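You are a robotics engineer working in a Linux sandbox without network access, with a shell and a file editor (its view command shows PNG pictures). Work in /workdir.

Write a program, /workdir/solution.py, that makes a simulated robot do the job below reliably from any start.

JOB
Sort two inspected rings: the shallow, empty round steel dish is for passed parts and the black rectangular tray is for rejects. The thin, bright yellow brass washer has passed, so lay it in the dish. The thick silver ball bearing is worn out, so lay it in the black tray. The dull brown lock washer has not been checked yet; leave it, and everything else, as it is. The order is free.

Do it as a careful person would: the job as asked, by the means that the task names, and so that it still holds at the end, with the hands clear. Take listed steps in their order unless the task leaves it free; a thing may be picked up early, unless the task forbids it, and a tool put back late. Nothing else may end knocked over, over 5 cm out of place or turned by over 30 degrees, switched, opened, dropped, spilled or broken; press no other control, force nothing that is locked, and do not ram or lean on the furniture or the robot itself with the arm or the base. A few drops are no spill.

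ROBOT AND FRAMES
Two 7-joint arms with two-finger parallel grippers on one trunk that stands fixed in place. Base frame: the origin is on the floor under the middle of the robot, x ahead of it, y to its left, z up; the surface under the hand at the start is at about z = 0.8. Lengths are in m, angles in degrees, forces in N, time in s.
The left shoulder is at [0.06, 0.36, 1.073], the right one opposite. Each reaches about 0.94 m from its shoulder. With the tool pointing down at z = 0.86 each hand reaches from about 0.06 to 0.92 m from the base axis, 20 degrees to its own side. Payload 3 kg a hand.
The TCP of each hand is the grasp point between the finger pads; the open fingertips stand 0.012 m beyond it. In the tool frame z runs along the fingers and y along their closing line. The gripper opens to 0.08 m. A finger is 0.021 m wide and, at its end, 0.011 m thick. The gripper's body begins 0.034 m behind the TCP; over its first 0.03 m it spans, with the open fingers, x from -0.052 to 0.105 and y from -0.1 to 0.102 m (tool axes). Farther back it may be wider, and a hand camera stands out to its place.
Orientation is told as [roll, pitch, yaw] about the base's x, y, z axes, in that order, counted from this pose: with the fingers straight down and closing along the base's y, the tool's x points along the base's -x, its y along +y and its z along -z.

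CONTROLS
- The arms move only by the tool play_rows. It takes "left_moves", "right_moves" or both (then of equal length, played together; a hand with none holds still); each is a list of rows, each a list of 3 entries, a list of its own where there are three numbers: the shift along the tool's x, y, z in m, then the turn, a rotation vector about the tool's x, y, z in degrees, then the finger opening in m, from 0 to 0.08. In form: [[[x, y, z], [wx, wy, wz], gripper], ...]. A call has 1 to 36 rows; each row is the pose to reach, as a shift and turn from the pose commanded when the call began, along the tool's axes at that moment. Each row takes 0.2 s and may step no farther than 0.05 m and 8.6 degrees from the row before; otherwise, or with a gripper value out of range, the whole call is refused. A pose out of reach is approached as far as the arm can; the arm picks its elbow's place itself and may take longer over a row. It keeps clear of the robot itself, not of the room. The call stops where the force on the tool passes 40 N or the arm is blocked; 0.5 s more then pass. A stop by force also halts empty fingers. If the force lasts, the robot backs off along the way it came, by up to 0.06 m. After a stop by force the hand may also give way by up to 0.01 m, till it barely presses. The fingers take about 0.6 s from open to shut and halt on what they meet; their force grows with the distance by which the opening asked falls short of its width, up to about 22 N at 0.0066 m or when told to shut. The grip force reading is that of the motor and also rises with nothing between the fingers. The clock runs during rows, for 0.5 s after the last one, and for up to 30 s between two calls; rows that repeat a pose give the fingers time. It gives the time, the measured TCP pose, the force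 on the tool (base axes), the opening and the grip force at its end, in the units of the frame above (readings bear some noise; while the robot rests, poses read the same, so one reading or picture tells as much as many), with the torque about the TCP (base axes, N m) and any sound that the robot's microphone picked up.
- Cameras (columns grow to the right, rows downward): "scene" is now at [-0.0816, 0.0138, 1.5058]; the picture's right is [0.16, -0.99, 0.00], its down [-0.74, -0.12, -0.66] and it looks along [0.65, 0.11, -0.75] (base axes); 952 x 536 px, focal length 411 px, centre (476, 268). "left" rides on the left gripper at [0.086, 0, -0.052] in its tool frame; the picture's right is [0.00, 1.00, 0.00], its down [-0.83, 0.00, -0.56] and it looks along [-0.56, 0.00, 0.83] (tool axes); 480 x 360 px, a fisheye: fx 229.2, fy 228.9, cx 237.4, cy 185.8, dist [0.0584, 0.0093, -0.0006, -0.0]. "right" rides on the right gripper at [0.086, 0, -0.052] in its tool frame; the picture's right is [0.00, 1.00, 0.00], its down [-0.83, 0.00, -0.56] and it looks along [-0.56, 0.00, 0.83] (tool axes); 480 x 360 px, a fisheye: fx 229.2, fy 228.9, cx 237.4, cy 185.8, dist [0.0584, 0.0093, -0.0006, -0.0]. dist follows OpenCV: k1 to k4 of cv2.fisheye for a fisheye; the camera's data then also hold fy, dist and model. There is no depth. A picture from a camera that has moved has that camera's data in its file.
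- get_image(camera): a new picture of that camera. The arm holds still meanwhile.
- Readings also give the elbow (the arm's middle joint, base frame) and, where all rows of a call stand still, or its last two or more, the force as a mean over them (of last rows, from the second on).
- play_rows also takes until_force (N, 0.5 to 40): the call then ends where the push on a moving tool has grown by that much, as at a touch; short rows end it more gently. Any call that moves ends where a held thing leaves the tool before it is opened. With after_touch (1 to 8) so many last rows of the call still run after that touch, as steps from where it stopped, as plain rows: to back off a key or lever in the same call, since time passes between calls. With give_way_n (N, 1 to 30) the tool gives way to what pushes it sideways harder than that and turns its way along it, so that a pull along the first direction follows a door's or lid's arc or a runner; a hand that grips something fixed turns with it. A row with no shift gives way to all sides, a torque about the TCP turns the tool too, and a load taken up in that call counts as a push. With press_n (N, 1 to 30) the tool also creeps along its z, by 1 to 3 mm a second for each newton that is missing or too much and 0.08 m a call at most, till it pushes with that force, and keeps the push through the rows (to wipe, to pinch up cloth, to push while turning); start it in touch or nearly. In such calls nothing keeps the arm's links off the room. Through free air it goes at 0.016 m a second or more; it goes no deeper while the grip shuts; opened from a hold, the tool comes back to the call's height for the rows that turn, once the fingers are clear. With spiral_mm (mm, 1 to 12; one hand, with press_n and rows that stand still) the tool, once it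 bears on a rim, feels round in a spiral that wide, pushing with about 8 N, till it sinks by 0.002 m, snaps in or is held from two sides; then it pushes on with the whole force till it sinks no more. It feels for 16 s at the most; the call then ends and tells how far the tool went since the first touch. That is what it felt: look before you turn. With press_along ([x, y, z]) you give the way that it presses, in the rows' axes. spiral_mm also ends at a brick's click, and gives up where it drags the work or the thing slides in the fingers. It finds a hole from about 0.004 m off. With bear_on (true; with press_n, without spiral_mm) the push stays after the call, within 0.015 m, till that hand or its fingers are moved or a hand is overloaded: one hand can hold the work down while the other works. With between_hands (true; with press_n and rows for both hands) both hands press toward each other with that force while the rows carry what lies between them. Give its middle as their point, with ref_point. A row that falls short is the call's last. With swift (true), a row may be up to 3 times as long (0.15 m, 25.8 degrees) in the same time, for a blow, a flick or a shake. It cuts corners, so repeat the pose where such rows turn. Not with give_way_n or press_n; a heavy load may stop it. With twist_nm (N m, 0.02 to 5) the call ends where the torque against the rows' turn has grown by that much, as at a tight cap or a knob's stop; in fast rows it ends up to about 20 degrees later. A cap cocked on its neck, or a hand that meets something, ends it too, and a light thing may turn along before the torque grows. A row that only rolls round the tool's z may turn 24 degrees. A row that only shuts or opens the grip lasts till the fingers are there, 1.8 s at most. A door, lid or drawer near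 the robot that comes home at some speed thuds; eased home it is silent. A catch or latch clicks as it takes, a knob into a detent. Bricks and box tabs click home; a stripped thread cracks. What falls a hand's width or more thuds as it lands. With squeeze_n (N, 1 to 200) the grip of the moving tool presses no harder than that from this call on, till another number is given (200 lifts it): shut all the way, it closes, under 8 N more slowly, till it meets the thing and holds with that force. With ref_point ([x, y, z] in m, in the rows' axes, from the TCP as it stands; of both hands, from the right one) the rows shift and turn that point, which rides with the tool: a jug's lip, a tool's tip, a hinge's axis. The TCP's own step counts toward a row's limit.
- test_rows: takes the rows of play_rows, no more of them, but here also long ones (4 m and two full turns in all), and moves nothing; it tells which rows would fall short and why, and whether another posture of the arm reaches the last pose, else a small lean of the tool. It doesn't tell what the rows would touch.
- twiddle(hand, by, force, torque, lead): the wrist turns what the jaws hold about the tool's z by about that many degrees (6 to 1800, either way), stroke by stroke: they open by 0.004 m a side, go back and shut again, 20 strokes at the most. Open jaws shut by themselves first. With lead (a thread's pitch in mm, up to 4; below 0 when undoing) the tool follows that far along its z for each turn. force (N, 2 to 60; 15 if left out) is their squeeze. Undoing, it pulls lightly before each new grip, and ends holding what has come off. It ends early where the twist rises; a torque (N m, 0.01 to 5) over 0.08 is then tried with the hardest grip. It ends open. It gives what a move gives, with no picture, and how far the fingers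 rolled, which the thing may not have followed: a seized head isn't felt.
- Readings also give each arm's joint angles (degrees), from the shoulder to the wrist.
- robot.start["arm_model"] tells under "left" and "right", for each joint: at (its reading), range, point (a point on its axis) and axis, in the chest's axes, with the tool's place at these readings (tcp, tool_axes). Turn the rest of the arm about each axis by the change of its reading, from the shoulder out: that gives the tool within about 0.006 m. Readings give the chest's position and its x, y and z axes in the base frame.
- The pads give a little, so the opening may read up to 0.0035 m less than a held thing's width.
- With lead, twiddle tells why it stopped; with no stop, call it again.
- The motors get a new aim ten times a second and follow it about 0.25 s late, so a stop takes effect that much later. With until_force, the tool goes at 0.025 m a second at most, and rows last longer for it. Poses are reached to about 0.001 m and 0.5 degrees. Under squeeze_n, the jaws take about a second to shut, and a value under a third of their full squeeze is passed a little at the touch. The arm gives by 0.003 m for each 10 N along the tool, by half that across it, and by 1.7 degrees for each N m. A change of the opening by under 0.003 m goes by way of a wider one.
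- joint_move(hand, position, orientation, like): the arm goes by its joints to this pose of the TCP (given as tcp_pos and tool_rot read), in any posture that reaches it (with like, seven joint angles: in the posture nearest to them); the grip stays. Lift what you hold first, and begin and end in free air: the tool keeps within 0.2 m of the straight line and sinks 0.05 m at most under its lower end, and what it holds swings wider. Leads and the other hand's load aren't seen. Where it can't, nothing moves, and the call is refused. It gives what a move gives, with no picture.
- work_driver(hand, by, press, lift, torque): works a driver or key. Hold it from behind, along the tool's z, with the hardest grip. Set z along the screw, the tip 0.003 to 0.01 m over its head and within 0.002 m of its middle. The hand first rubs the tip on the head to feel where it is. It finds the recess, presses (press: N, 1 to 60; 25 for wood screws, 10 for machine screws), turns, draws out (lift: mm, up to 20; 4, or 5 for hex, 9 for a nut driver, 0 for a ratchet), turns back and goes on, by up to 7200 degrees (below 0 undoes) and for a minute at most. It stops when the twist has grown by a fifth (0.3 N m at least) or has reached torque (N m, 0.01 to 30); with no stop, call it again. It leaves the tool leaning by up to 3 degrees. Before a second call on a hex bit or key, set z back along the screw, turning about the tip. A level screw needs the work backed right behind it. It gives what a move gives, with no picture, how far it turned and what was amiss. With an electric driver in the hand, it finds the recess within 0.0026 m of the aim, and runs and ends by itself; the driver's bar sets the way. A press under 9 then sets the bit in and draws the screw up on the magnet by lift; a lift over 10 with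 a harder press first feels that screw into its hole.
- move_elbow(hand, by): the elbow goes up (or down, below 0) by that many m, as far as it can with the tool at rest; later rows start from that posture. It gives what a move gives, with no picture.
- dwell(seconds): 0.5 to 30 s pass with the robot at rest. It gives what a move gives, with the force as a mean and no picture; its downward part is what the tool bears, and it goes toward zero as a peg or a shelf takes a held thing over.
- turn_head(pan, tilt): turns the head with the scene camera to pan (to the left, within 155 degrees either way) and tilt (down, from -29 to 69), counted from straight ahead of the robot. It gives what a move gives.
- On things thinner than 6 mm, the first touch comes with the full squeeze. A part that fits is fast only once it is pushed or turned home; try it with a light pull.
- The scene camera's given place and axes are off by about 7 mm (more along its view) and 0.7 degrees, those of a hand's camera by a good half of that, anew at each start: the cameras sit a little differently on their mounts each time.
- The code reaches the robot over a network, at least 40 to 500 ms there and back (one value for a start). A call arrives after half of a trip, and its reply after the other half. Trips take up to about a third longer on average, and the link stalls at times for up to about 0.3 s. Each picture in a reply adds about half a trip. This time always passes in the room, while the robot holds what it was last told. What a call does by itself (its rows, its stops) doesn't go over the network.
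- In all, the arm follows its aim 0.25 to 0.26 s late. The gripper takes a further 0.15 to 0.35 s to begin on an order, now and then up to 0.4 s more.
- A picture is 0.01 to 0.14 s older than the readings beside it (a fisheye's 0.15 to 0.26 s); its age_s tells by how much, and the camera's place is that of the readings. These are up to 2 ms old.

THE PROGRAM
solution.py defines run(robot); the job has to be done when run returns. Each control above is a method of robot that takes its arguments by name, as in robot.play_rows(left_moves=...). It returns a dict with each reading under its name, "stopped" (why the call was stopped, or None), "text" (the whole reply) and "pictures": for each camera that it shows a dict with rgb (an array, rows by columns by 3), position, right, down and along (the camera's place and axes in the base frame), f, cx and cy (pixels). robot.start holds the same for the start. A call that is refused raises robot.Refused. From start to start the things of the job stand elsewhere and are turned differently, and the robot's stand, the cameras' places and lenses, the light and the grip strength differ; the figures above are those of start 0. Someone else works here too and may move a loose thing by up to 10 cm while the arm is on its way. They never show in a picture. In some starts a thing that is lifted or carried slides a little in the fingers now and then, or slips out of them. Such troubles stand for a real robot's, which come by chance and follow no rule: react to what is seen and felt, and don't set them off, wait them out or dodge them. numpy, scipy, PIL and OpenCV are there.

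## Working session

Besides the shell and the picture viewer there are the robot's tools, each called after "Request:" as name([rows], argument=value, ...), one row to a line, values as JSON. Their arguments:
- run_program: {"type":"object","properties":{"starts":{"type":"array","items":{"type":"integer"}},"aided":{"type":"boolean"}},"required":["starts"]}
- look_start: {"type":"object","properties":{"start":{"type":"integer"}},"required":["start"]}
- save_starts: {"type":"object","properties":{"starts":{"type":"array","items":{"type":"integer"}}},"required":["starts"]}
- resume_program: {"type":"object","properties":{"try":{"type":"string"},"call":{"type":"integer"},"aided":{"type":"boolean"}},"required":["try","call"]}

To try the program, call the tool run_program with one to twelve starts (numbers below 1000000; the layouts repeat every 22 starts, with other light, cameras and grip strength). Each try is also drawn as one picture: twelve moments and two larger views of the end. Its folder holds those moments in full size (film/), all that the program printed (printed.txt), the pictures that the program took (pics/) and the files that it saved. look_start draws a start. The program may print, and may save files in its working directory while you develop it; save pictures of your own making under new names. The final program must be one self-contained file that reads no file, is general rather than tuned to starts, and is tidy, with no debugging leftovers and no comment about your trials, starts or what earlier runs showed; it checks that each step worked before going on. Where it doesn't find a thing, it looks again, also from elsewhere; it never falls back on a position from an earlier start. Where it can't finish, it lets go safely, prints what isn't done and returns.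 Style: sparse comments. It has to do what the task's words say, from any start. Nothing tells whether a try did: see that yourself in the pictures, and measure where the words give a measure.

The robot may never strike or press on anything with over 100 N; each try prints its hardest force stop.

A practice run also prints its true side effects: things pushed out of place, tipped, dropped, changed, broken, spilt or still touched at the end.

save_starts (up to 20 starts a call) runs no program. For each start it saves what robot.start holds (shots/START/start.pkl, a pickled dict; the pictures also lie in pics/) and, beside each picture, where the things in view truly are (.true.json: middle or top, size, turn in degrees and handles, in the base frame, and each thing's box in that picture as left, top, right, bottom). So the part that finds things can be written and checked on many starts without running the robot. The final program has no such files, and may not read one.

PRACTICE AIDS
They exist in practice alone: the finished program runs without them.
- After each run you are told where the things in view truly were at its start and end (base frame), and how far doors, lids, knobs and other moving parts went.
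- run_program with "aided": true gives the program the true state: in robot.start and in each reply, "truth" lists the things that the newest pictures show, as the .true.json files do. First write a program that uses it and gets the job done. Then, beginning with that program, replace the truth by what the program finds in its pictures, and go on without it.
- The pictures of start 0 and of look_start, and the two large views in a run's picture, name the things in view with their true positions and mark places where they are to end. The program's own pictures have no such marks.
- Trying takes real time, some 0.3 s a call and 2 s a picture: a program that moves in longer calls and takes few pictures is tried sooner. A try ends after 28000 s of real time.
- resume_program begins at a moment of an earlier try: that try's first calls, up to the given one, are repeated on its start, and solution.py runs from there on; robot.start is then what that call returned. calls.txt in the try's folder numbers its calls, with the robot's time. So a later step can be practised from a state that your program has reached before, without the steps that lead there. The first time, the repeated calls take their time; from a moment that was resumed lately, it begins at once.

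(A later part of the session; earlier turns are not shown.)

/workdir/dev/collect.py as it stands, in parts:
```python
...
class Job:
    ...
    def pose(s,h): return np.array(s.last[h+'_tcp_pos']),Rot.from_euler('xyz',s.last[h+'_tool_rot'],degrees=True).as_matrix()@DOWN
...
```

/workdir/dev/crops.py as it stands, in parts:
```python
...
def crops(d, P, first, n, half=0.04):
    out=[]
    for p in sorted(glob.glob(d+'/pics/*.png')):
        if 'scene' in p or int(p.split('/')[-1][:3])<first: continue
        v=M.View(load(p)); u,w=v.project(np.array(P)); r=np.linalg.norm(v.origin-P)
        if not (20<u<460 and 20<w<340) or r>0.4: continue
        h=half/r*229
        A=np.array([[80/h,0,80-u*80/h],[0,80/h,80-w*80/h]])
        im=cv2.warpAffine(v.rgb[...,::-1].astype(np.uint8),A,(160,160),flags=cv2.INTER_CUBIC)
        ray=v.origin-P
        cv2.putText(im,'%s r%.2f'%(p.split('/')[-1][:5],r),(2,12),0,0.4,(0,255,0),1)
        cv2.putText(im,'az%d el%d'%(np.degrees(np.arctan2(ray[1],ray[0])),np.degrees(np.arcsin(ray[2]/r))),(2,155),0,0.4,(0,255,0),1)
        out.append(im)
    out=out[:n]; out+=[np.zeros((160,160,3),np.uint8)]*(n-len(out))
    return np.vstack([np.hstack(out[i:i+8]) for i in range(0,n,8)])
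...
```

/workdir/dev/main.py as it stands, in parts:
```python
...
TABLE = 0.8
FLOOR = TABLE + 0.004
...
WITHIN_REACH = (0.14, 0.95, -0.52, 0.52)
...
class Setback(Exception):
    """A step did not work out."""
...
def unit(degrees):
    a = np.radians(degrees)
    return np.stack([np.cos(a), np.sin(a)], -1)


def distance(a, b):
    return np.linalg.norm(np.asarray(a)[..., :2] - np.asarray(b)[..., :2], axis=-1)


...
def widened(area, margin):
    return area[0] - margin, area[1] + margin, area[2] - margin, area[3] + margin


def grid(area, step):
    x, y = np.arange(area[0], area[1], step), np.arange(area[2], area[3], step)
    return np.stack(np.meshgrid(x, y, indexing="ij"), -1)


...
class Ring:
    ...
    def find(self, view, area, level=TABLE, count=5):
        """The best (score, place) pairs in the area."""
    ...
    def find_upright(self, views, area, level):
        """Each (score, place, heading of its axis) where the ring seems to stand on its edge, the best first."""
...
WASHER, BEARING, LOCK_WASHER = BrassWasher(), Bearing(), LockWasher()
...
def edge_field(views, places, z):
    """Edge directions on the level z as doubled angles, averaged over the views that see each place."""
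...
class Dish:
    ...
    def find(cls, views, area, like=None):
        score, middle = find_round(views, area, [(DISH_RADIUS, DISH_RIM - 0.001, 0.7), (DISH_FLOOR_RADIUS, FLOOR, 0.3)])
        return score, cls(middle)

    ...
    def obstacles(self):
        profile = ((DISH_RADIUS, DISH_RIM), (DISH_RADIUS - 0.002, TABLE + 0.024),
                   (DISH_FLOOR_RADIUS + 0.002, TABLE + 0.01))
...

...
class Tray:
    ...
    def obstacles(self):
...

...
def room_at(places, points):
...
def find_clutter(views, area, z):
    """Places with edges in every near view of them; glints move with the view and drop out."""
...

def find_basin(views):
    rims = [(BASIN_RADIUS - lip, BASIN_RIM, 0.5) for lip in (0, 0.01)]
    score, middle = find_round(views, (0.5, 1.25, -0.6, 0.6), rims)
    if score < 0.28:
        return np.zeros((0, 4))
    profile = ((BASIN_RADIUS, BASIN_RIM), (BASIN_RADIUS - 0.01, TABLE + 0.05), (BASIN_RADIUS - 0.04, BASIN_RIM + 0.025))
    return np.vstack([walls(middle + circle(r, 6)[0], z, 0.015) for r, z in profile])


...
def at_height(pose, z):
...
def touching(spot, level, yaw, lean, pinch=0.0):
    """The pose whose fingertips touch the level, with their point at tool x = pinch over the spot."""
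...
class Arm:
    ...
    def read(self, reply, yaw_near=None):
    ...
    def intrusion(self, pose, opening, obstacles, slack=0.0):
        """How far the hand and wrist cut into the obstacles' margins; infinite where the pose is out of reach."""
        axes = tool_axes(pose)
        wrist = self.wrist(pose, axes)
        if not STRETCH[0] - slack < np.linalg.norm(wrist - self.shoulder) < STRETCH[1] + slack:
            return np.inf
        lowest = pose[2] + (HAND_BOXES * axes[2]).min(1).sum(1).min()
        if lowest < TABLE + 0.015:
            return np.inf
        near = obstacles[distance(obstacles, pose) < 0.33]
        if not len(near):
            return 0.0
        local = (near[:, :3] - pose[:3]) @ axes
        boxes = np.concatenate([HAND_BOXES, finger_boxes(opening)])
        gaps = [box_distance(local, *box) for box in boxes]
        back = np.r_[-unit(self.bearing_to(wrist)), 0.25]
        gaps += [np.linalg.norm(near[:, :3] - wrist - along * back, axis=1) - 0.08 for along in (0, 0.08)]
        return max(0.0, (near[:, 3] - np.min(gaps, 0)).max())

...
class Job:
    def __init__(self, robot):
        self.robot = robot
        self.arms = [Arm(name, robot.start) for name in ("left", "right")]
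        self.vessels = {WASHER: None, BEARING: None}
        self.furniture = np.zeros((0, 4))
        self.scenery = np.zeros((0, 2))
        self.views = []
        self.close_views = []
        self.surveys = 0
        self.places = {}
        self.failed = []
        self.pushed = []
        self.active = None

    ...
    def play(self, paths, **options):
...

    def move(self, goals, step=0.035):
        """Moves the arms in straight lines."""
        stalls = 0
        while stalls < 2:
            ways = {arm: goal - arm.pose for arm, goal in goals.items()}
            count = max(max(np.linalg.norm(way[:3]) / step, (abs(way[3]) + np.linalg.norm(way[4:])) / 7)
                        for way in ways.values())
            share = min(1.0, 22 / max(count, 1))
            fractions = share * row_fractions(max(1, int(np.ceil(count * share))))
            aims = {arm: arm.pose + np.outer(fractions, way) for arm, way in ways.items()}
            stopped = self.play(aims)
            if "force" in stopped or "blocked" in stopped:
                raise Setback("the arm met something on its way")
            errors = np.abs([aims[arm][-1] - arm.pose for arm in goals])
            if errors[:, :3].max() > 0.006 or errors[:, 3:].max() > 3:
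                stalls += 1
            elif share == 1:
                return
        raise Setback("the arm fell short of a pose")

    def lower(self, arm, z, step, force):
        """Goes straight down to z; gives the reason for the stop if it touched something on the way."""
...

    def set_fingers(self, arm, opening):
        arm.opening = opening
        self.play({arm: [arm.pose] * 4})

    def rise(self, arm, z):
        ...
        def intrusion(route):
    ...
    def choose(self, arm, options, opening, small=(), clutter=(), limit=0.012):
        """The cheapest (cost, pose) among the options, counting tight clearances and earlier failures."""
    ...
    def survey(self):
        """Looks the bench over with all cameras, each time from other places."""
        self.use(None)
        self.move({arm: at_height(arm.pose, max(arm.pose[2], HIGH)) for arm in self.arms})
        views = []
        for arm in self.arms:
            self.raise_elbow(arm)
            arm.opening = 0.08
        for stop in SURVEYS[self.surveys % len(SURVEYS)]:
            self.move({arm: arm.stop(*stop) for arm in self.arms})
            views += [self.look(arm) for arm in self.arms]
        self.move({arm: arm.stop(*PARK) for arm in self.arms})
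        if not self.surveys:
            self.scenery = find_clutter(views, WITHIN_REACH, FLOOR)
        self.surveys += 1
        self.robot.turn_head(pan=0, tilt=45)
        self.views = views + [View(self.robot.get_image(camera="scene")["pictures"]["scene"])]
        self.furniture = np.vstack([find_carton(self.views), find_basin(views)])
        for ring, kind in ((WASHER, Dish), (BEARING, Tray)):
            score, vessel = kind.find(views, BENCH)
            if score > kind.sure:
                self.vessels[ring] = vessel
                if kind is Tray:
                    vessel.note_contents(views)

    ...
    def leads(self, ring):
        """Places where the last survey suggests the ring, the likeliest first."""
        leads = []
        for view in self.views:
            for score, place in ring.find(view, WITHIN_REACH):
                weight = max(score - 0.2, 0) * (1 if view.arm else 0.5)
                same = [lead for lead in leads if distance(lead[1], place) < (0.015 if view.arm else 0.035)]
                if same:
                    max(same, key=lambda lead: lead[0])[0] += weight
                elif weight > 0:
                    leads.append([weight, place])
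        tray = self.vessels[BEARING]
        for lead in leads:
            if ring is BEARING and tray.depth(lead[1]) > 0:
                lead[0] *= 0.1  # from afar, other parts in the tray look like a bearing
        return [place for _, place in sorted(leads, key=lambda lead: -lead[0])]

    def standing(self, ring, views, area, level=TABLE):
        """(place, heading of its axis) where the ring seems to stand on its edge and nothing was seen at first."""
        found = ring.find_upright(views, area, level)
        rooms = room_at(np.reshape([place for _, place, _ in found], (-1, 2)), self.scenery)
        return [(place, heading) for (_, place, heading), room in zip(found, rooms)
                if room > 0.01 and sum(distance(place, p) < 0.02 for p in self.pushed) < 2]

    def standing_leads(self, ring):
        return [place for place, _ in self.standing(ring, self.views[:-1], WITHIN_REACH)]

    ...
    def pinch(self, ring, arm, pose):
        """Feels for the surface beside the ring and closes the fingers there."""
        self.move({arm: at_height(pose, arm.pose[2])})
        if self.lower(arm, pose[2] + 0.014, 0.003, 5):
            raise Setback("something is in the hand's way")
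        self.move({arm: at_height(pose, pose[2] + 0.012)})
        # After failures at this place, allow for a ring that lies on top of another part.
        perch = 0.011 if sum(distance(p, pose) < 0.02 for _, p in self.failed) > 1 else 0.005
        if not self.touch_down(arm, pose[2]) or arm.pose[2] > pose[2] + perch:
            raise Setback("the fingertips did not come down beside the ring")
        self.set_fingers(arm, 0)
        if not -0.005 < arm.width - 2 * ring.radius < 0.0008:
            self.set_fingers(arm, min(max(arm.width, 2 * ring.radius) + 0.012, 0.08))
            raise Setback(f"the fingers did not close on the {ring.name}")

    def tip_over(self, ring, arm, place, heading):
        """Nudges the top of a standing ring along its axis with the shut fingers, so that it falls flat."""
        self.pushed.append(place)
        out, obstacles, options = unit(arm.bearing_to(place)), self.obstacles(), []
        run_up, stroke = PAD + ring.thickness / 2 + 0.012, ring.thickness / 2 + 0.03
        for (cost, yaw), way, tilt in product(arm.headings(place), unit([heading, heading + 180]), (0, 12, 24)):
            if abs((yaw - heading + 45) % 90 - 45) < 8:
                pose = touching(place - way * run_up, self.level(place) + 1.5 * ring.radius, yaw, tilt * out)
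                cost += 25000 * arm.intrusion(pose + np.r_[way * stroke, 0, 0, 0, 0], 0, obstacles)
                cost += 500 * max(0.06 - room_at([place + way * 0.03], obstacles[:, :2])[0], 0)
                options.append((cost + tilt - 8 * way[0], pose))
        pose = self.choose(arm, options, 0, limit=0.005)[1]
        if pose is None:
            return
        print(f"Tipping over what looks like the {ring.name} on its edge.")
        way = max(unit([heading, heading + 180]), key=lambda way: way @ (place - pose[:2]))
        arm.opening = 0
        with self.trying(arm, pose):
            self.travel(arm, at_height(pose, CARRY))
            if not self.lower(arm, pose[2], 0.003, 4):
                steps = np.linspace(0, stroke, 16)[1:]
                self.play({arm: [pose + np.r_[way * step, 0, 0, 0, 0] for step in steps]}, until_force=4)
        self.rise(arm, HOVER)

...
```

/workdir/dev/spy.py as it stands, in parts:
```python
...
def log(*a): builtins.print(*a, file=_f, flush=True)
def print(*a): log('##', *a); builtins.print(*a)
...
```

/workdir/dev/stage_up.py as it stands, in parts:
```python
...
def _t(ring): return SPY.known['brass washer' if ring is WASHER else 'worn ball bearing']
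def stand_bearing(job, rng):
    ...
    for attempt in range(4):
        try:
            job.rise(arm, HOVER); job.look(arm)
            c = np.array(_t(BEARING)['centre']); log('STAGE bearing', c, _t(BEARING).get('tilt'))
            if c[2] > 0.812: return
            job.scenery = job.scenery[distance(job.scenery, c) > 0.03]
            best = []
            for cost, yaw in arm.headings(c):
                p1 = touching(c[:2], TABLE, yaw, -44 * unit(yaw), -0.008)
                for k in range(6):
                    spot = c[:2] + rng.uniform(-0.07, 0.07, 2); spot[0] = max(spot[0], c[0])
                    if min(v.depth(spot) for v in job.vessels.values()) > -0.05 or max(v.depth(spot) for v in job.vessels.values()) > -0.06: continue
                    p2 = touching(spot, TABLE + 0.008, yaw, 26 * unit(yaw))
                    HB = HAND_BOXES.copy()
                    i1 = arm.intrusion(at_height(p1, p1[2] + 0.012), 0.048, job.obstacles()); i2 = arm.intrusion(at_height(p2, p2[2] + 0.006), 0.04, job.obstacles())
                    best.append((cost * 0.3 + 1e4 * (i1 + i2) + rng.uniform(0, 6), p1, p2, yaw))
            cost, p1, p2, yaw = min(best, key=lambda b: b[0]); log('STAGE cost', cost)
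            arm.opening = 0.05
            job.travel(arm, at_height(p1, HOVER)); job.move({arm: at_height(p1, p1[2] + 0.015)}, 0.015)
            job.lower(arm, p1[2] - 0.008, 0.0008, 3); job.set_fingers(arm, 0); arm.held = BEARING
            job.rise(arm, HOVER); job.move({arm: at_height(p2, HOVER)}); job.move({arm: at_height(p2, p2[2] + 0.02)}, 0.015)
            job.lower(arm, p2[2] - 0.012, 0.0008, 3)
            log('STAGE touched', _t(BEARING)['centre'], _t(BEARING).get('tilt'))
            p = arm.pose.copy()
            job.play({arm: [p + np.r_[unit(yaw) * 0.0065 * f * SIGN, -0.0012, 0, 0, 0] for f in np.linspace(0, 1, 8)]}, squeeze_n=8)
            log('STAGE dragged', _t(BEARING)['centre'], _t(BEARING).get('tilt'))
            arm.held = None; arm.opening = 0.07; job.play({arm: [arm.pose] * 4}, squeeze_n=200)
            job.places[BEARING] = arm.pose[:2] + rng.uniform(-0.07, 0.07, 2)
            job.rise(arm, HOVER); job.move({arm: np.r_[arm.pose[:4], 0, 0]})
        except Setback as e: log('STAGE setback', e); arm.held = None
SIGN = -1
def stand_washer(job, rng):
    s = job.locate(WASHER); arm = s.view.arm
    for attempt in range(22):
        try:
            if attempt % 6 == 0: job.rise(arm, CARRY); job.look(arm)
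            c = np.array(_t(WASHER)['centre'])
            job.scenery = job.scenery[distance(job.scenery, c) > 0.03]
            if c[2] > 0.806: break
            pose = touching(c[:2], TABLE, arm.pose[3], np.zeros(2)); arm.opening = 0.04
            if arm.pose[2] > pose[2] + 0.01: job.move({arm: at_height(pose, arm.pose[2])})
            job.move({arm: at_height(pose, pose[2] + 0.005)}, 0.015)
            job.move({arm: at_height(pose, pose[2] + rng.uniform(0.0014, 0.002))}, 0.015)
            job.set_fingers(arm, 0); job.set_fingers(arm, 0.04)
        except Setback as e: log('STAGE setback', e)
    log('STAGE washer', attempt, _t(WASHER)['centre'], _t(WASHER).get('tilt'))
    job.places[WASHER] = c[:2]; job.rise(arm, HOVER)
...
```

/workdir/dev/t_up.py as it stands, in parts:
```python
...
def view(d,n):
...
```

```bash
cd /workdir && python - <<'E'
p='dev/stage_up.py'
s=open(p).read()
s=s.replace("""            job.play({arm: [p + np.r_[unit(yaw) * 0.0065 * f * SIGN, -0.0012, 0, 0, 0] for f in np.linspace(0, 1, 8)]}, squeeze_n=8)
""","""            job.play({arm: [p] * 8}, squeeze_n=3)
            for k in range(4):
                job.play({arm: [p + np.r_[unit(yaw) * 0.004 * (k + f) * SIGN, -0.0015 - 0.0005 * k, 0, 0, 0] for f in np.linspace(0, 1, 4)]})
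                if 80 < _t(BEARING).get('tilt', 0) < 105: break
""")
s=s.replace("-44 * unit(yaw), -0.008)","-46 * unit(yaw), -0.008)").replace("26 * unit(yaw))","29 * unit(yaw))").replace("at_height(p2, p2[2] + 0.006)","at_height(p2, p2[2] + 0.012)").replace("at_height(p1, p1[2] + 0.012)","at_height(p1, p1[2] + 0.016)")
s=s.replace("for attempt in range(22):","for attempt in range(30):")
s=s.replace("pose = touching(c[:2], TABLE, arm.pose[3], np.zeros(2)); arm.opening = 0.04","pose = touching(c[:2], TABLE, arm.pose[3], np.zeros(2)); pose[4:] = unit(arm.pose[3] + 90) * rng.uniform(-3, 3); arm.opening = 0.04")
s=s.replace("            if c[2] > 0.806: break\n","            if c[2] > 0.806:\n                job.robot.dwell(seconds=1); c = np.array(_t(WASHER)['centre'])\n                if c[2] > 0.806: break\n")
s=s.replace("job.set_fingers(arm, 0); job.set_fingers(arm, 0.04)","job.set_fingers(arm, 0); log('SW', pose[4:], arm.pose[2], arm.width, _t(WASHER).get('tilt')); job.set_fingers(arm, 0.04)")
open(p,'w').write(s)
E
cat dev/main.py dev/spy.py dev/stage_up.py > solution.py
```

```text
(no output)
```

Request:
run_program(starts=[222,224,225,214,218], aided=true)

```text
start 222: the program ran to its end; ended at 501 s after 235 calls; force stops 1, the hardest at 40 N; side effects: none; picture: runs/021_start222/film.png
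truly, at the start (base frame, m): brass washer middle [0.703, -0.044, 0.801], turned 87.0 degrees; soak dish top [0.832, -0.086, 0.804], turned 101.0 degrees; worn ball bearing middle [0.622, -0.058, 0.804], turned 132.0 degrees; drain tray top [0.69, 0.217, 0.804], turned -90.0 degrees; long flange bolt middle [0.578, 0.166, 0.808], turned 6.0 degrees; long flange bolt middle [0.641, 0.286, 0.808], turned -66.0 degrees; long flange bolt middle [0.659, 0.156, 0.808], turned -9.0 degrees; drain tray middle [0.69, 0.217, 0.825], turned -90.0 degrees; front sprocket middle [0.735, 0.174, 0.807], turned -88.0 degrees; long flange bolt middle [0.743, 0.228, 0.808], turned 41.0 degrees; cardboard scrap middle [0.668, -0.385, 0.802]; left carton flap middle [0.908, -0.387, 1.017], turned to -0.0 degrees (shut 0.0, open 190.0); worn ball bearing inner race middle [0.622, -0.058, 0.804], turned to 0.0 degrees (shut 0.0, open 360.0); lock washer middle [0.7, 0.0, 0.801], turned -90.0 degrees; rusty nut middle [0.819, 0.168, 0.81], turned -88.0 degrees; right carton flap middle [0.87, -0.536, 1.017], turned to -0.0 degrees (shut 0.0, open 190.0)
truly, at the end (base frame, m): brass washer middle [0.831, -0.085, 0.805], turned 81.0 degrees; soak dish top [0.833, -0.086, 0.804], turned 101.0 degrees; worn ball bearing middle [0.585, 0.229, 0.808], turned 57.0 degrees; drain tray top [0.69, 0.217, 0.804], turned -90.0 degrees; shop rag middle [0.458, 0.558, 0.801]; bronze bush middle [0.49, 0.8, 0.837], slid to 0.0 (shut 0.0, open 0.012); sprocket hub middle [0.49, 0.8, 0.82], turned -90.0 degrees
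truly, parts that move: left carton flap turns from 0 (shut) to 190 (open) degrees: -0 at the start, -0 to -0 on the way, -0 at the end; worn ball bearing inner race turns from 0 (shut) to 360 (open) degrees: 0 at the start, 0 to 0 on the way, 0 at the end; right carton flap turns from 0 (shut) to 190 (open) degrees: -0 at the start, -0 to -0 on the way, -0 at the end; bronze bush slides from 0 (shut) to 12 (open) mm: 0 at the start, 0 to 0 on the way, 0 at the end
Tipping over what looks like the ball bearing on its edge.
Done: the brass washer lies in the steel dish and the ball bearing in the black tray.

start 224: the program ran to its end; ended at 667 s after 296 calls; force stops 0; side effects: none; picture: runs/021_start224/film.png
truly, at the start (base frame, m): brass washer middle [0.503, -0.138, 0.801], turned -54.0 degrees; soak dish top [0.668, -0.205, 0.804], turned 44.0 degrees; worn ball bearing middle [0.516, -0.064, 0.804], turned 171.0 degrees; drain tray top [0.74, 0.217, 0.804], turned -90.0 degrees; long flange bolt middle [0.628, 0.166, 0.808], turned 6.0 degrees; long flange bolt middle [0.709, 0.156, 0.808], turned -9.0 degrees; drain tray middle [0.74, 0.217, 0.825], turned -90.0 degrees; long flange bolt middle [0.691, 0.286, 0.808], turned -66.0 degrees; front sprocket middle [0.785, 0.174, 0.807], turned -88.0 degrees; long flange bolt middle [0.793, 0.228, 0.808], turned 41.0 degrees; rusty nut middle [0.869, 0.168, 0.81], turned -88.0 degrees; lock washer middle [0.75, 0.0, 0.801], turned -90.0 degrees; worn ball bearing inner race middle [0.516, -0.064, 0.804], turned to 0.0 degrees (shut 0.0, open 360.0); foil seal middle [0.822, 0.41, 0.801]; clean steel dish middle [0.668, -0.205, 0.818], turned 44.0 degrees; hose clip piece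 middle [0.878, 0.422, 0.801], turned -100.0 degrees
truly, at the end (base frame, m): brass washer middle [0.668, -0.204, 0.805], turned 137.0 degrees; soak dish top [0.668, -0.205, 0.804], turned 44.0 degrees; worn ball bearing middle [0.755, 0.27, 0.808], turned 83.0 degrees; drain tray top [0.74, 0.217, 0.804], turned -90.0 degrees; shop rag middle [0.508, 0.558, 0.801]; bronze bush middle [0.54, 0.8, 0.837], slid to 0.0 (shut 0.0, open 0.012); sprocket hub middle [0.54, 0.8, 0.82], turned -90.0 degrees
truly, parts that move: worn ball bearing inner race turns from 0 (shut) to 360 (open) degrees: 0 at the start, 0 to 0 on the way, 0 at the end; left carton flap turns from 0 (shut) to 190 (open) degrees: -0 at the start, -0 to -0 on the way, -0 at the end; bronze bush slides from 0 (shut) to 12 (open) mm: 0 at the start, 0 to 0 on the way, 0 at the end; right carton flap turns from 0 (shut) to 190 (open) degrees: -0 at the start, -0 to -0 on the way, -0 at the end; bearing box lid turns from 0 (shut) to 150 (open) degrees: -0 at the start, -0 to -0 on the way, -0 at the end
Tipping over what looks like the ball bearing on its edge.
Tipping over what looks like the ball bearing on its edge.
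Tipping over what looks like the ball bearing on its edge.
Done: the brass washer lies in the steel dish and the ball bearing in the black tray.

start 225: the program ran to its end; ended at 508 s after 234 calls; force stops 0; side effects: none; picture: runs/021_start225/film.png
truly, at the start (base frame, m): brass washer middle [0.592, -0.335, 0.801], turned 62.0 degrees; soak dish top [0.777, -0.171, 0.804], turned 110.0 degrees; worn ball bearing middle [0.615, -0.227, 0.804], turned 28.0 degrees; drain tray top [0.618, 0.131, 0.804], turned 84.0 degrees; cardboard scrap middle [0.668, -0.435, 0.802]; long flange bolt middle [0.564, 0.126, 0.808], turned -145.0 degrees; worn ball bearing inner race middle [0.615, -0.227, 0.804], turned to 0.0 degrees (shut 0.0, open 360.0); drain tray middle [0.618, 0.131, 0.825], turned 84.0 degrees; long flange bolt middle [0.659, 0.058, 0.808], turned 108.0 degrees; front sprocket middle [0.577, 0.179, 0.807], turned 86.0 degrees; rusty nut middle [0.494, 0.194, 0.81], turned 86.0 degrees; long flange bolt middle [0.655, 0.189, 0.808], turned 165.0 degrees; long flange bolt middle [0.734, 0.17, 0.808], turned 180.0 degrees; lock washer middle [0.7, -0.05, 0.801], turned -90.0 degrees; left carton flap middle [0.908, -0.437, 1.017], turned to -0.0 degrees (shut 0.0, open 190.0); right carton flap middle [0.87, -0.586, 1.017], turned to -0.0 degrees (shut 0.0, open 190.0)
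truly, at the end (base frame, m): brass washer middle [0.777, -0.171, 0.805], turned -44.0 degrees; soak dish top [0.777, -0.171, 0.804], turned 110.0 degrees; worn ball bearing middle [0.58, 0.071, 0.808], turned 28.0 degrees; drain tray top [0.618, 0.131, 0.804], turned 84.0 degrees; shop rag middle [0.458, 0.508, 0.801]; bronze bush middle [0.49, 0.75, 0.837], slid to 0.0 (shut 0.0, open 0.012); sprocket hub middle [0.49, 0.75, 0.82], turned -90.0 degrees
truly, parts that move: worn ball bearing inner race turns from 0 (shut) to 360 (open) degrees: 0 at the start, 0 to 0 on the way, -0 at the end; left carton flap turns from 0 (shut) to 190 (open) degrees: -0 at the start, -0 to -0 on the way, -0 at the end; right carton flap turns from 0 (shut) to 190 (open) degrees: -0 at the start, -0 to -0 on the way, -0 at the end; bronze bush slides from 0 (shut) to 12 (open) mm: 0 at the start, 0 to 0 on the way, 0 at the end
Tipping over what looks like the ball bearing on its edge.
Done: the brass washer lies in the steel dish and the ball bearing in the black tray.

start 214: the program ran to its end; ended at 754 s after 301 calls; force stops 0; side effects: none; picture: runs/021_start214/film.png
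truly, at the start (base frame, m): brass washer middle [0.455, -0.056, 0.801], turned 92.0 degrees; soak dish top [0.856, -0.126, 0.804], turned -4.0 degrees; worn ball bearing middle [0.501, -0.06, 0.804], turned 144.0 degrees; drain tray top [0.74, 0.217, 0.804], turned -90.0 degrees; long flange bolt middle [0.628, 0.166, 0.808], turned 6.0 degrees; drain tray middle [0.74, 0.217, 0.825], turned -90.0 degrees; long flange bolt middle [0.691, 0.286, 0.808], turned -66.0 degrees; long flange bolt middle [0.709, 0.156, 0.808], turned -9.0 degrees; front sprocket middle [0.785, 0.174, 0.807], turned -88.0 degrees; long flange bolt middle [0.793, 0.228, 0.808], turned 41.0 degrees; worn ball bearing inner race middle [0.501, -0.06, 0.804], turned to 0.0 degrees (shut 0.0, open 360.0); rusty nut middle [0.869, 0.168, 0.81], turned -88.0 degrees; lock washer middle [0.75, 0.0, 0.801], turned -90.0 degrees; foil seal middle [0.822, 0.409, 0.801]; hose clip piece middle [0.878, 0.422, 0.801], turned -100.0 degrees; cardboard scrap middle [0.718, -0.385, 0.802]
truly, at the end (base frame, m): brass washer middle [0.857, -0.127, 0.805], turned 78.0 degrees; soak dish top [0.856, -0.126, 0.804], turned -4.0 degrees; worn ball bearing middle [0.707, 0.216, 0.808], turned 129.0 degrees; drain tray top [0.745, 0.218, 0.804], turned -90.0 degrees; shop rag middle [0.508, 0.558, 0.801]; bronze bush middle [0.54, 0.8, 0.837], slid to 0.0 (shut 0.0, open 0.012); sprocket hub middle [0.54, 0.8, 0.82], turned -90.0 degrees
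truly, parts that move: worn ball bearing inner race turns from 0 (shut) to 360 (open) degrees: 0 at the start, 0 to 0 on the way, 0 at the end; left carton flap turns from 0 (shut) to 190 (open) degrees: -0 at the start, -0 to -0 on the way, -0 at the end; bronze bush slides from 0 (shut) to 12 (open) mm: 0 at the start, 0 to 0 on the way, 0 at the end; right carton flap turns from 0 (shut) to 190 (open) degrees: -0 at the start, -0 to -0 on the way, -0 at the end
Tipping over what looks like the ball bearing on its edge.
Tipping over what looks like the ball bearing on its edge.
Done: the brass washer lies in the steel dish and the ball bearing in the black tray.

start 218: the program ran to its end; ended at 1067 s after 443 calls; force stops 1, the hardest at 40 N; side effects: none; picture: runs/021_start218/film.png
truly, at the start (base frame, m): brass washer middle [0.5, -0.28, 0.801], turned -148.0 degrees; soak dish top [0.81, -0.106, 0.804], turned -163.0 degrees; worn ball bearing middle [0.415, -0.041, 0.804], turned 169.0 degrees; drain tray top [0.582, 0.201, 0.804], turned -88.0 degrees; front sprocket middle [0.629, 0.159, 0.807], turned -86.0 degrees; long flange bolt middle [0.553, 0.138, 0.808], turned -8.0 degrees; drain tray middle [0.582, 0.201, 0.825], turned -88.0 degrees; rusty nut middle [0.713, 0.156, 0.81], turned -86.0 degrees; long flange bolt middle [0.634, 0.213, 0.808], turned 42.0 degrees; lock washer middle [0.65, 0.0, 0.801], turned -90.0 degrees; long flange bolt middle [0.472, 0.146, 0.808], turned 7.0 degrees; long flange bolt middle [0.532, 0.268, 0.808], turned -64.0 degrees; cardboard scrap middle [0.618, -0.385, 0.802]; worn ball bearing inner race middle [0.415, -0.041, 0.804], turned to 0.0 degrees (shut 0.0, open 360.0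); left carton flap middle [0.858, -0.387, 1.017], turned to -0.0 degrees (shut 0.0, open 190.0); right carton flap middle [0.82, -0.536, 1.017], turned to -0.0 degrees (shut 0.0, open 190.0)
truly, at the end (base frame, m): worn ball bearing middle [0.463, -0.091, 0.816], turned -138.0 degrees; drain tray top [0.582, 0.201, 0.804], turned -88.0 degrees; shop rag middle [0.408, 0.558, 0.801]; long flange bolt middle [0.472, 0.146, 0.808], turned 7.0 degrees; bronze bush middle [0.44, 0.8, 0.837], slid to 0.0 (shut 0.0, open 0.012); long flange bolt middle [0.532, 0.268, 0.808], turned -64.0 degrees; sprocket hub middle [0.44, 0.8, 0.82], turned -90.0 degrees; long flange bolt middle [0.553, 0.138, 0.808], turned -8.0 degrees; drain tray middle [0.582, 0.201, 0.825], turned -88.0 degrees; worn ball bearing inner race middle [0.463, -0.091, 0.816], turned to 0.0 degrees (shut 0.0, open 360.0)
truly, parts that move: worn ball bearing inner race turns from 0 (shut) to 360 (open) degrees: 0 at the start, 0 to 0 on the way, 0 at the end; left carton flap turns from 0 (shut) to 190 (open) degrees: -0 at the start, -0 to -0 on the way, -0 at the end; right carton flap turns from 0 (shut) to 190 (open) degrees: -0 at the start, -0 to -0 on the way, -0 at the end; bronze bush slides from 0 (shut) to 12 (open) mm: 0 at the start, 0 to 0 on the way, 0 at the end; bearing box lid turns from 0 (shut) to 150 (open) degrees: -0 at the start, -0 to -0 on the way, -0 at the end; right puller leg turns from 0 (shut) to 40 (open) degrees: 0 at the start, 0 to 0 on the way, 0 at the end
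Tipping over what looks like the ball bearing on its edge.
Tipping over what looks like the ball bearing on its edge.
Tipping over what looks like the ball bearing on its edge.
Tipping over what looks like the ball bearing on its edge.
Tipping over what looks like the ball bearing on its edge.
Trying again: the arm fell short of a pose.
Trying again: the arm fell short of a pose.
Tipping over what looks like the ball bearing on its edge.
Tipping over what looks like the ball bearing on its edge.
Tipping over what looks like the ball bearing on its edge.
Tipping over what looks like the ball bearing on its edge.
Trying again: the arm fell short of a pose.
Tipping over what looks like the ball bearing on its edge.
Tipping over what looks like the ball bearing on its edge.
Trying again: the arm fell short of a pose.
Trying again: the arm fell short of a pose.
Trying again: the arm fell short of a pose.
Trying again: the arm fell short of a pose.
Trying again: the arm fell short of a pose.
Trying again: the arm fell short of a pose.
Trying again: the arm fell short of a pose.
Trying again: the arm fell short of a pose.
Trying again: the arm fell short of a pose.
Trying again: the arm fell short of a pose.
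Trying again: the arm fell short of a pose.
Trying again: the arm fell short of a pose.
Trying again: the arm fell short of a pose.
Trying again: the arm fell short of a pose.
Trying again: the arm fell short of a pose.
Trying again: the arm fell short of a pose.
Trying again: the arm fell short of a pose.
Trying again: the arm fell short of a pose.
Trying again: the arm fell short of a pose.
Trying again: the arm fell short of a pose.
Trying again: the arm fell short of a pose.
Trying again: the arm fell short of a pose.
Trying again: the arm fell short of a pose.
Trying again: the arm fell short of a pose.
Trying again: the arm fell short of a pose.
Stopped: the arm fell short of a pose.
Could not park the arm: the arm fell short of a pose.
Not done: the ball bearing is not in the black tray.
```

```bash
cd /workdir && for d in runs/021_start*; do echo == $d; grep -a "STAGE [bwfs]\|STAGE dr\|upright\|##\|limit" $d/out.txt | cut -c1-170 | sed 's/array//g'; done
```

```text
== runs/021_start214
STAGE washer 29 [0.447, -0.042, 0.801] 0
STAGE forget
   > upright brass washer []
STAGE bearing [ 0.503 -0.06   0.804] 0
STAGE dragged [0.502, -0.09, 0.816] 90
STAGE bearing [ 0.502 -0.09   0.816] 90
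STAGE forget
   > upright ball bearing [(0.29, ([0.3783, 0.178 ]), 0), (0.29, ([0.3783, 0.158 ]), 0), (0.22, ([0.3903, 0.26  ]), 0), (0.22, ([0.3863, 0.306 ]), 0)]
   > upright ball bearing []
   > upright ball bearing [(0.25, ([0.6184, 0.095 ]), 90), (0.17, ([0.5524, 0.149 ]), 0), (0.17, ([0.5524, 0.173 ]), 0), (0.15, ([0.5864, 0.185 ]), 15
## Tipping over what looks like the ball bearing on its edge.
   > upright ball bearing [(0.25, ([0.6344, 0.167 ]), 90)]
   > upright ball bearing [(0.21, ([0.7856, 0.208 ]), 135), (0.17, ([0.6536, 0.1   ]), 90), (0.17, ([0.8716, 0.168 ]), 30), (0.16, ([0.7596, 0.098 ]),
   > upright ball bearing [(0.31, ([ 0.388, -0.17 ]), 0), (0.31, ([0.808, 0.406]), 165), (0.31, ([ 0.384, -0.034]), 0), (0.29, ([0.71 , 0.154]), 75)]
   > upright ball bearing [(0.28, ([0.292, 0.292]), 165)]
   > upright ball bearing [(0.17, ([ 0.492, -0.094]), 105), (0.17, ([ 0.354, -0.344]), 0), (0.16, ([ 0.49 , -0.128]), 75)]
## Tipping over what looks like the ball bearing on its edge.
## Done: the brass washer lies in the steel dish and the ball bearing in the black tray.
== runs/021_start218
  21 t42.5 right 4  [0.4216, -0.2537, 0.8142] [-2.4, 0.0, 26.3] w 0.0109 [1.2, -0.6, 2.4] stopped in row 1 (right hand): the force on the tool passed its limit at 40 N (t
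STAGE washer 29 [0.419, -0.24, 0.801] 180
STAGE bearing [ 0.415 -0.041  0.804] 0
STAGE dragged [0.464, -0.092, 0.816] 86
STAGE bearing [ 0.463 -0.091  0.816] 90
STAGE forget
   > upright ball bearing [(0.15, ([0.53 , 0.256]), 30), (0.15, ([0.42, 0.2 ]), 0)]
   > upright ball bearing [(0.16, ([0.506 , 0.5814]), 0), (0.16, ([0.508 , 0.5654]), 0), (0.15, ([0.51  , 0.5434]), 0)]
## Tipping over what looks like the ball bearing on its edge.
   > upright ball bearing []
   > upright ball bearing [(0.38, ([0.29 , 0.362]), 0), (0.36, ([0.404, 0.264]), 0), (0.36, ([0.412, 0.174]), 0), (0.36, ([0.408, 0.22 ]), 0)]
   > upright ball bearing [(0.18, ([0.26 , 0.228]), 0), (0.18, ([0.284, 0.232]), 0), (0.17, ([0.212, 0.028]), 45), (0.16, ([ 0.172, -0.014]), 165)]
## Tipping over what looks like the ball bearing on its edge.
   > upright ball bearing [(0.21, ([0.282, 0.376]), 0), (0.2, ([0.386, 0.098]), 75), (0.18, ([0.112, 0.238]), 75), (0.17, ([0.216, 0.356]), 0)]
## Tipping over what looks like the ball bearing on its edge.
   > upright ball bearing [(0.18, ([ 0.26 , -0.256]), 0)]
## Tipping over what looks like the ball bearing on its edge.
   > upright ball bearing [(0.24, ([ 0.11, -0.39]), 135), (0.18, ([ 0.124, -0.246]), 105), (0.17, ([ 0.142, -0.34 ]), 150), (0.16, ([ 0.126, -0.356]),
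## Tipping over what looks like the ball bearing on its edge.
## Trying again: the arm fell short of a pose.
## Trying again: the arm fell short of a pose.
   > upright ball bearing [(0.17, ([0.508 , 0.5774]), 0), (0.15, ([0.502 , 0.6134]), 0)]
## Tipping over what looks like the ball bearing on its edge.
   > upright ball bearing []
   > upright ball bearing [(0.38, ([0.29 , 0.362]), 0), (0.36, ([0.404, 0.264]), 0), (0.36, ([0.412, 0.174]), 0), (0.36, ([0.408, 0.22 ]), 0)]
   > upright ball bearing [(0.18, ([0.26, 0.22]), 0), (0.17, ([0.284, 0.236]), 0), (0.17, ([0.212, 0.028]), 45), (0.16, ([ 0.172, -0.012]), 165)]
## Tipping over what looks like the ball bearing on its edge.
   > upright ball bearing [(0.2, ([0.4  , 0.092]), 75), (0.19, ([0.37 , 0.092]), 75), (0.19, ([0.282, 0.368]), 0), (0.18, ([0.214, 0.352]), 0)]
## Tipping over what looks like the ball bearing on its edge.
   > upright ball bearing [(0.17, ([ 0.26 , -0.256]), 0)]
## Tipping over what looks like the ball bearing on its edge.
## Trying again: the arm fell short of a pose.
   > upright ball bearing [(0.17, ([0.512 , 0.5714]), 15), (0.15, ([0.502 , 0.6114]), 0), (0.14, ([0.51  , 0.5434]), 0)]
## Tipping over what looks like the ball bearing on its edge.
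   > upright ball bearing []
   > upright ball bearing [(0.38, ([0.29 , 0.362]), 0), (0.36, ([0.404, 0.264]), 0), (0.36, ([0.412, 0.174]), 0), (0.36, ([0.408, 0.22 ]), 0)]
   > upright ball bearing [(0.18, ([0.284, 0.232]), 0), (0.17, ([0.26, 0.22]), 0), (0.17, ([0.272, 0.252]), 0), (0.16, ([ 0.172, -0.012]), 165)]
## Tipping over what looks like the ball bearing on its edge.
## Trying again: the arm fell short of a pose.
## Trying again: the arm fell short of a pose.
## Trying again: the arm fell short of a pose.
## Trying again: the arm fell short of a pose.
## Trying again: the arm fell short of a pose.
## Trying again: the arm fell short of a pose.
## Trying again: the arm fell short of a pose.
## Trying again: the arm fell short of a pose.
## Trying again: the arm fell short of a pose.
## Trying again: the arm fell short of a pose.
## Trying again: the arm fell short of a pose.
## Trying again: the arm fell short of a pose.
## Trying again: the arm fell short of a pose.
## Trying again: the arm fell short of a pose.
## Trying again: the arm fell short of a pose.
## Trying again: the arm fell short of a pose.
## Trying again: the arm fell short of a pose.
## Trying again: the arm fell short of a pose.
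## Trying again: the arm fell short of a pose.
## Trying again: the arm fell short of a pose.
## Trying again: the arm fell short of a pose.
## Trying again: the arm fell short of a pose.
## Trying again: the arm fell short of a pose.
## Trying again: the arm fell short of a pose.
## Trying again: the arm fell short of a pose.
## Stopped: the arm fell short of a pose.
## Could not park the arm: the arm fell short of a pose.
## Not done: the ball bearing is not in the black tray.
== runs/021_start222
  114 t213.8 right 4  [0.7049, -0.0472, 0.814] [1.4, 0.1, 41.4] w 0.0001 [-0.5, -0.5, 1.9] stopped in row 2 (right hand): the force on the tool passed its limit at 40 N (
STAGE washer 29 [0.712, -0.047, 0.801] 0
STAGE bearing [ 0.622 -0.058  0.804] 0
STAGE dragged [0.633, -0.028, 0.816] 82
STAGE bearing [ 0.634 -0.031  0.816] 90
   > upright ball bearing [(0.3, ([ 0.6315, -0.0299]), 75), (0.14, ([ 0.6675, -0.1959]), 60)]
## Tipping over what looks like the ball bearing on its edge.
## Done: the brass washer lies in the steel dish and the ball bearing in the black tray.
== runs/021_start224
STAGE washer 29 [0.47, -0.091, 0.801] 0
STAGE bearing [ 0.516 -0.064  0.804] 0
STAGE dragged [0.516, -0.103, 0.816] 90
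STAGE bearing [ 0.505 -0.106  0.816] 90
   > upright ball bearing [(0.22, ([ 0.3241, -0.0254]), 105), (0.22, ([ 0.5001, -0.1114]), 105), (0.19, ([ 0.3881, -0.0294]), 0)]
## Tipping over what looks like the ball bearing on its edge.
   > upright ball bearing []
   > upright ball bearing []
   > upright ball bearing [(0.23, ([ 0.7404, -0.2176]), 0)]
   > upright ball bearing [(0.19, ([ 0.9806, -0.323 ]), 60), (0.17, ([ 0.9486, -0.313 ]), 60), (0.17, ([ 0.9246, -0.307 ]), 75), (0.16, ([ 0.7686, -0.
   > upright ball bearing [(0.38, ([ 0.386, -0.24 ]), 0), (0.36, ([ 0.386, -0.128]), 0), (0.36, ([ 0.386, -0.144]), 0), (0.35, ([0.386, 0.15 ]), 0)]
   > upright ball bearing [(0.2, ([ 0.38 , -0.312]), 0), (0.2, ([ 0.38 , -0.346]), 0), (0.19, ([ 0.378, -0.4  ]), 0), (0.19, ([ 0.374, -0.256]), 0)]
## Tipping over what looks like the ball bearing on its edge.
   > upright ball bearing [(0.22, ([ 0.502, -0.106]), 105), (0.22, ([ 0.672, -0.134]), 105), (0.17, ([ 0.378, -0.154]), 75)]
## Tipping over what looks like the ball bearing on its edge.
## Done: the brass washer lies in the steel dish and the ball bearing in the black tray.
== runs/021_start225
STAGE washer 29 [0.59, -0.321, 0.801] 180
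STAGE bearing [ 0.615 -0.227  0.804] 0
STAGE dragged [0.616, -0.216, 0.816] 88
STAGE bearing [ 0.617 -0.219  0.816] 90
   > upright ball bearing [(0.28, ([ 0.6182, -0.2171]), 30)]
## Tipping over what looks like the ball bearing on its edge.
## Done: the brass washer lies in the steel dish and the ball bearing in the black tray.
```

```bash
cd /workdir && f=runs/021_start218/out.txt; n=$(grep -an "fell short" $f | sed -n 1p | cut -d: -f1); sed -n "$((n-8)),$((n+12))p" $f | grep -av "grasp\|release" | cut -c1-190; echo ...; n=$(grep -an "fell short" $f | sed -n 4p | cut -d: -f1); sed -n "$((n-8)),$((n+10))p" $f | grep -av "grasp\|release"| cut -c1-190; echo; f=runs/021_start214/out.txt; grep -a -B6 "TRUE drain tray \[" $f | cut -c1-190 | head -9; awk 'NR==20||NR==21||NR==35||NR==36||NR==50||NR==51{printf "%s:%s ",$1,$2}' runs/014_start227/calls.txt
```

```text
  280 pic left 47
   > sight ('ball bearing', None, None) 0.2s
   > upright ball bearing [(0.24, array([ 0.11, -0.39]), 135), (0.18, array([ 0.124, -0.246]), 105), (0.17, array([ 0.142, -0.34 ]), 150), (0.16, array([ 0.126, -0.356]), 150)]
   > standing [(array([ 0.11, -0.39]), np.int64(135)), (array([ 0.124, -0.246]), np.int64(105)), (array([ 0.142, -0.34 ]), np.int64(150))] 0.7s
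## Tipping over what looks like the ball bearing on its edge.
  281 ELBOW {'hand': 'left', 'by': 0.3} [38.8, 32.8, 37.3, 103.3, -24.2, 52.2, -59.8]
  282 t630.7 left 11  [0.2124, -0.2891, 0.911] [-0.1, -0.2, -142.5] w 0.0 [0.4, -0.5, -0.6] 
  283 t631.4 left 10  [0.2113, -0.2892, 0.911] [-0.1, -0.2, -142.5] w 0.0 [-0.2, 0.0, 0.4] 
## Trying again: the arm fell short of a pose.
   > leads [array([ 0.8896, -0.1896]), array([ 0.8776, -0.2444]), array([0.57  , 0.5214])] 3.2s
  284 t636.0 left 6  [0.2117, -0.289, 0.9119] [-0.1, -0.2, -142.5] w 0.0 [-0.3, 0.0, -0.9] 
  285 t637.2 left 6  [0.2109, -0.2893, 0.9137] [-0.1, -0.2, -142.5] w 0.0 [-0.5, 0.0, 0.1] 
## Trying again: the arm fell short of a pose.
   > leads [array([ 0.8896, -0.1896]), array([ 0.8776, -0.2444]), array([0.57  , 0.5214])] 3.5s
  286 t642.2 left 6  [0.2112, -0.2891, 0.915] [-0.2, -0.2, -142.5] w 0.0 [-0.3, 0.0, 0.3] 
...
  388 t916.5 right 14  [0.2501, 0.1086, 0.9199] [-0.3, 0.0, 23.4] w 0.0796 [-0.5, -0.4, -0.4] 
  389 pic right 71
   > sight ('ball bearing', None, None) 0.3s
   > upright ball bearing [(0.18, array([0.284, 0.232]), 0), (0.17, array([0.26, 0.22]), 0), (0.17, array([0.272, 0.252]), 0), (0.16, array([ 0.172, -0.012]), 165)]
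   > standing [(array([0.204, 0.258]), np.int64(0)), (array([0.212, 0.028]), np.int64(45))] 0.6s
## Tipping over what looks like the ball bearing on its edge.
  390 t920.3 right 15  [0.1877, 0.235, 0.8959] [0.1, -0.1, 81.2] w 0.0001 [-0.3, -0.8, 0.0] 
  391 t921.3 right 7  [0.1878, 0.2353, 0.8954] [0.1, -0.2, 81.0] w 0.0001 [-0.3, 0.5, -0.2] 
## Trying again: the arm fell short of a pose.
   > leads [array([ 0.8896, -0.1896]), array([ 0.8776, -0.2444]), array([0.57  , 0.5214])] 3.7s
  392 t926.5 right 7  [0.1874, 0.2352, 0.9078] [0.1, -0.3, 81.0] w 0.0799 [-0.6, -0.8, 0.1] 
  393 t927.5 right 6  [0.1874, 0.235, 0.9086] [0.1, -0.3, 81.0] w 0.0799 [0.5, -0.6, 0.0] 
## Trying again: the arm fell short of a pose.
   > leads [array([ 0.8896, -0.1896]), array([ 0.8776, -0.2444]), array([0.57  , 0.5214])] 3.8s

   > standing [(array([0.5524, 0.149 ]), np.int64(0)), (array([0.5524, 0.173 ]), np.int64(0)), (array([0.5864, 0.185 ]), np.int64(15))] 1.1s
## Tipping over what looks like the ball bearing on its edge.
  242 t585.4 left 22  [0.5225, 0.1499, 0.8892] [10.4, -6.3, -83.7] w 0.0 [0.3, -0.1, 0.1] 
  243 t589.4 left 16 uf [0.5228, 0.1503, 0.8407] [10.3, -6.3, -83.7] w 0.0 [-0.7, 0.4, -0.4] 
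  244 t592.3 left 15 uf [0.5432, 0.1489, 0.8426] [10.4, -5.8, -83.7] w 0.0 [-0.3, 0.2, -0.1] stopped in row 10 (left hand): the force on the tool changed by as much as was asked; the comma
      TRUE drain tray_top [0.74, 0.217, 0.804] -> [0.745, 0.218, 0.804] tilt None
      TRUE drain tray [0.74, 0.217, 0.825] -> [0.745, 0.218, 0.825] tilt 0
20:52.6 21:54.7 35:89.7 36:94.3 50:127.4 51:131.8 
```

```bash
cd /workdir && python - <<'E'
p='dev/main.py'
s=open(p).read()
def rep(a,b):
    global s
    assert s.count(a)==1,a
    s=s.replace(a,b)
rep('''def find_basin(views):
''','''def find_front_edge(views):
    """The x of the long edge across the near side of the bench."""
    places = grid((WITHIN_REACH[0], 0.5, -0.45, 0.45), 0.003)
    across = edge_field(views, places, TABLE)[0].mean(1)
    return places[across.argmax(), 0, 0] if across.max() > 0.3 else WITHIN_REACH[0]


def find_basin(views):
''')
rep('''        self.scenery = np.zeros((0, 2))
''','''        self.workspace = WITHIN_REACH
        self.scenery = np.zeros((0, 2))
''')
rep('''            self.scenery = find_clutter(views, WITHIN_REACH, FLOOR)
''','''            self.workspace = (find_front_edge(views) - 0.005, *WITHIN_REACH[1:])
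            self.scenery = find_clutter(views, self.workspace, FLOOR)
''')
rep("for score, place in ring.find(view, WITHIN_REACH):","for score, place in ring.find(view, self.workspace):")
rep('''        found = ring.find_upright(views, area, level)
        rooms = room_at(np.reshape([place for _, place, _ in found], (-1, 2)), self.scenery)
        return [(place, heading) for (_, place, heading), room in zip(found, rooms)
                if room > 0.01 and sum(distance(place, p) < 0.02 for p in self.pushed) < 2]
''','''        known = cKDTree(np.vstack([self.scenery, self.obstacles()[:, :2]]))
        x0, x1, y0, y1 = widened(self.workspace, -0.02)
        return [(place, heading) for _, place, heading in ring.find_upright(views, area, level)
                if x0 < place[0] < x1 and y0 < place[1] < y1 and known.query(place)[0] > 0.01
                and sum(distance(place, p) < 0.02 for p in self.pushed) < 2]
''')
rep("self.standing(ring, self.views[:-1], WITHIN_REACH)","self.standing(ring, self.views[:-1], self.workspace)")
rep('''                cost += 25000 * arm.intrusion(pose + np.r_[way * stroke, 0, 0, 0, 0], 0, obstacles)
                cost += 500 * max(0.06 - room_at([place + way * 0.03], obstacles[:, :2])[0], 0)
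                options.append((cost + tilt - 8 * way[0], pose))
''','''                cost += 500 * max(0.06 - room_at([place + way * 0.03], obstacles[:, :2])[0], 0)
                if arm.intrusion(pose + np.r_[way * stroke, 0, 0, 0, 0], 0, obstacles) < 0.003:
                    options.append((cost + tilt - 8 * way[0], pose))
''')
rep("self.choose(arm, options, 0, limit=0.005)","self.choose(arm, options, 0, limit=0.003)")
rep('''        lowest = pose[2]''','''        across_the_chest = pose[0] < 0.2 - 0.6 * self.side * pose[1] - slack
        lowest = pose[2]''')
rep('''        if lowest < TABLE + 0.015:
''','''        if across_the_chest or lowest < TABLE + 0.015:
''')
rep('''    def move(self, goals, step=0.035):
        """Moves the arms in straight lines."""
        stalls = 0
''','''    def move(self, goals, step=0.035, retrace=True):
        """Moves the arms in straight lines; where they get stuck, they go back the way they came."""
        starts, stalls = {arm: arm.pose for arm in goals}, 0
''')
rep('''                return
        raise Setback("the arm fell short of a pose")
''','''                return
        if retrace:
            self.move({arm: at_height(pose, max(pose[2], arm.pose[2])) for arm, pose in starts.items()}, step, False)
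        raise Setback("the arm fell short of a pose")
''')
rep('''    def set_fingers(self, arm, opening):
        arm.opening = opening
        self.play({arm: [arm.pose] * 4})
''','''    def set_fingers(self, arm, opening, **options):
        arm.opening = opening
        self.play({arm: [arm.pose] * 4}, **options)
''')
rep('''        self.set_fingers(arm, 0)
        if not -0.005 < arm.width - 2 * ring.radius < 0.0008:
            self.set_fingers(arm, min(max(arm.width, 2 * ring.radius) + 0.012, 0.08))
            raise Setback(f"the fingers did not close on the {ring.name}")
''','''        # Gently first, since fingers that snap shut can flip a thin ring.
        for squeeze in (6, 200):
            self.set_fingers(arm, 0, squeeze_n=squeeze)
            if not -0.005 < arm.width - 2 * ring.radius < 0.0008:
                self.set_fingers(arm, min(max(arm.width, 2 * ring.radius) + 0.012, 0.08))
                raise Setback(f"the fingers did not close on the {ring.name}")
''')
open(p,'w').write(s)
print([ (i+1,len(l)) for i,l in enumerate(s.splitlines()) if len(l)>120])
E
cat > dev/t_edge.py <<'E'
from t_up import *
import re
for d in sorted(glob.glob('runs/013_start*')+glob.glob('runs/014_start*')+glob.glob('runs/012_start*')):
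    ns=[int(p.split('/')[-1][:3]) for p in sorted(glob.glob(d+'/pics/*.png')) if 'scene' not in p and '/000' not in p][:4]
    vs=[view(d,n) for n in ns]
    places = M.grid((0.14, 0.5, -0.45, 0.45), 0.003)
    a = M.edge_field(vs, places, 0.8)[0].mean(1); i=a.argmax(); b=a.copy(); b[max(i-8,0):i+9]=0
    print('%d:%.3f(%.2f|%.2f@%.2f)'%(int(d.split('start')[1])%22,places[i,0,0],a[i],b.max(),places[b.argmax(),0,0]),end=' ')
E
python dev/t_edge.py
```

```text
[]
0:0.227(0.70|0.46@0.18) 1:0.377(0.76|0.30@0.19) 2:0.326(0.72|0.29@0.28) 3:0.377(0.73|0.30@0.18) 4:0.377(0.78|0.31@0.27) 5:0.326(0.62|0.29@0.19) 6:0.320(0.65|0.25@0.18) 7:0.278(0.75|0.34@0.18) 8:0.332(0.64|0.34@0.18) 9:0.380(0.70|0.32@0.19) 10:0.377(0.82|0.27@0.27) 11:0.383(0.83|0.37@0.19) 12:0.383(0.74|0.41@0.19) 13:0.383(0.66|0.30@0.36) 14:0.380(0.69|0.35@0.35) 15:0.380(0.80|0.37@0.19) 16:0.380(0.85|0.34@0.19) 17:0.329(0.69|0.29@0.28) 18:0.278(0.73|0.34@0.19) 19:0.329(0.63|0.28@0.18) 20:0.278(0.75|0.34@0.19) 21:0.230(0.64|0.52@0.19) 0:0.236(0.64|0.52@0.19) 1:0.383(0.84|0.44@0.19) 18:0.278(0.75|0.33@0.18) 19:0.332(0.80|0.30@0.19) 2:0.326(0.72|0.28@0.28) 3:0.383(0.65|0.40@0.19) 4:0.383(0.65|0.30@0.28) 5:0.332(0.74|0.27@0.18) 6:0.329(0.80|0.32@0.19) 7:0.281(0.73|0.32@0.18) 8:0.332(0.71|0.29@0.18) 9:0.380(0.69|0.36@0.35) 10:0.383(0.75|0.33@0.19) 11:0.377(0.75|0.27@0.27) 
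```

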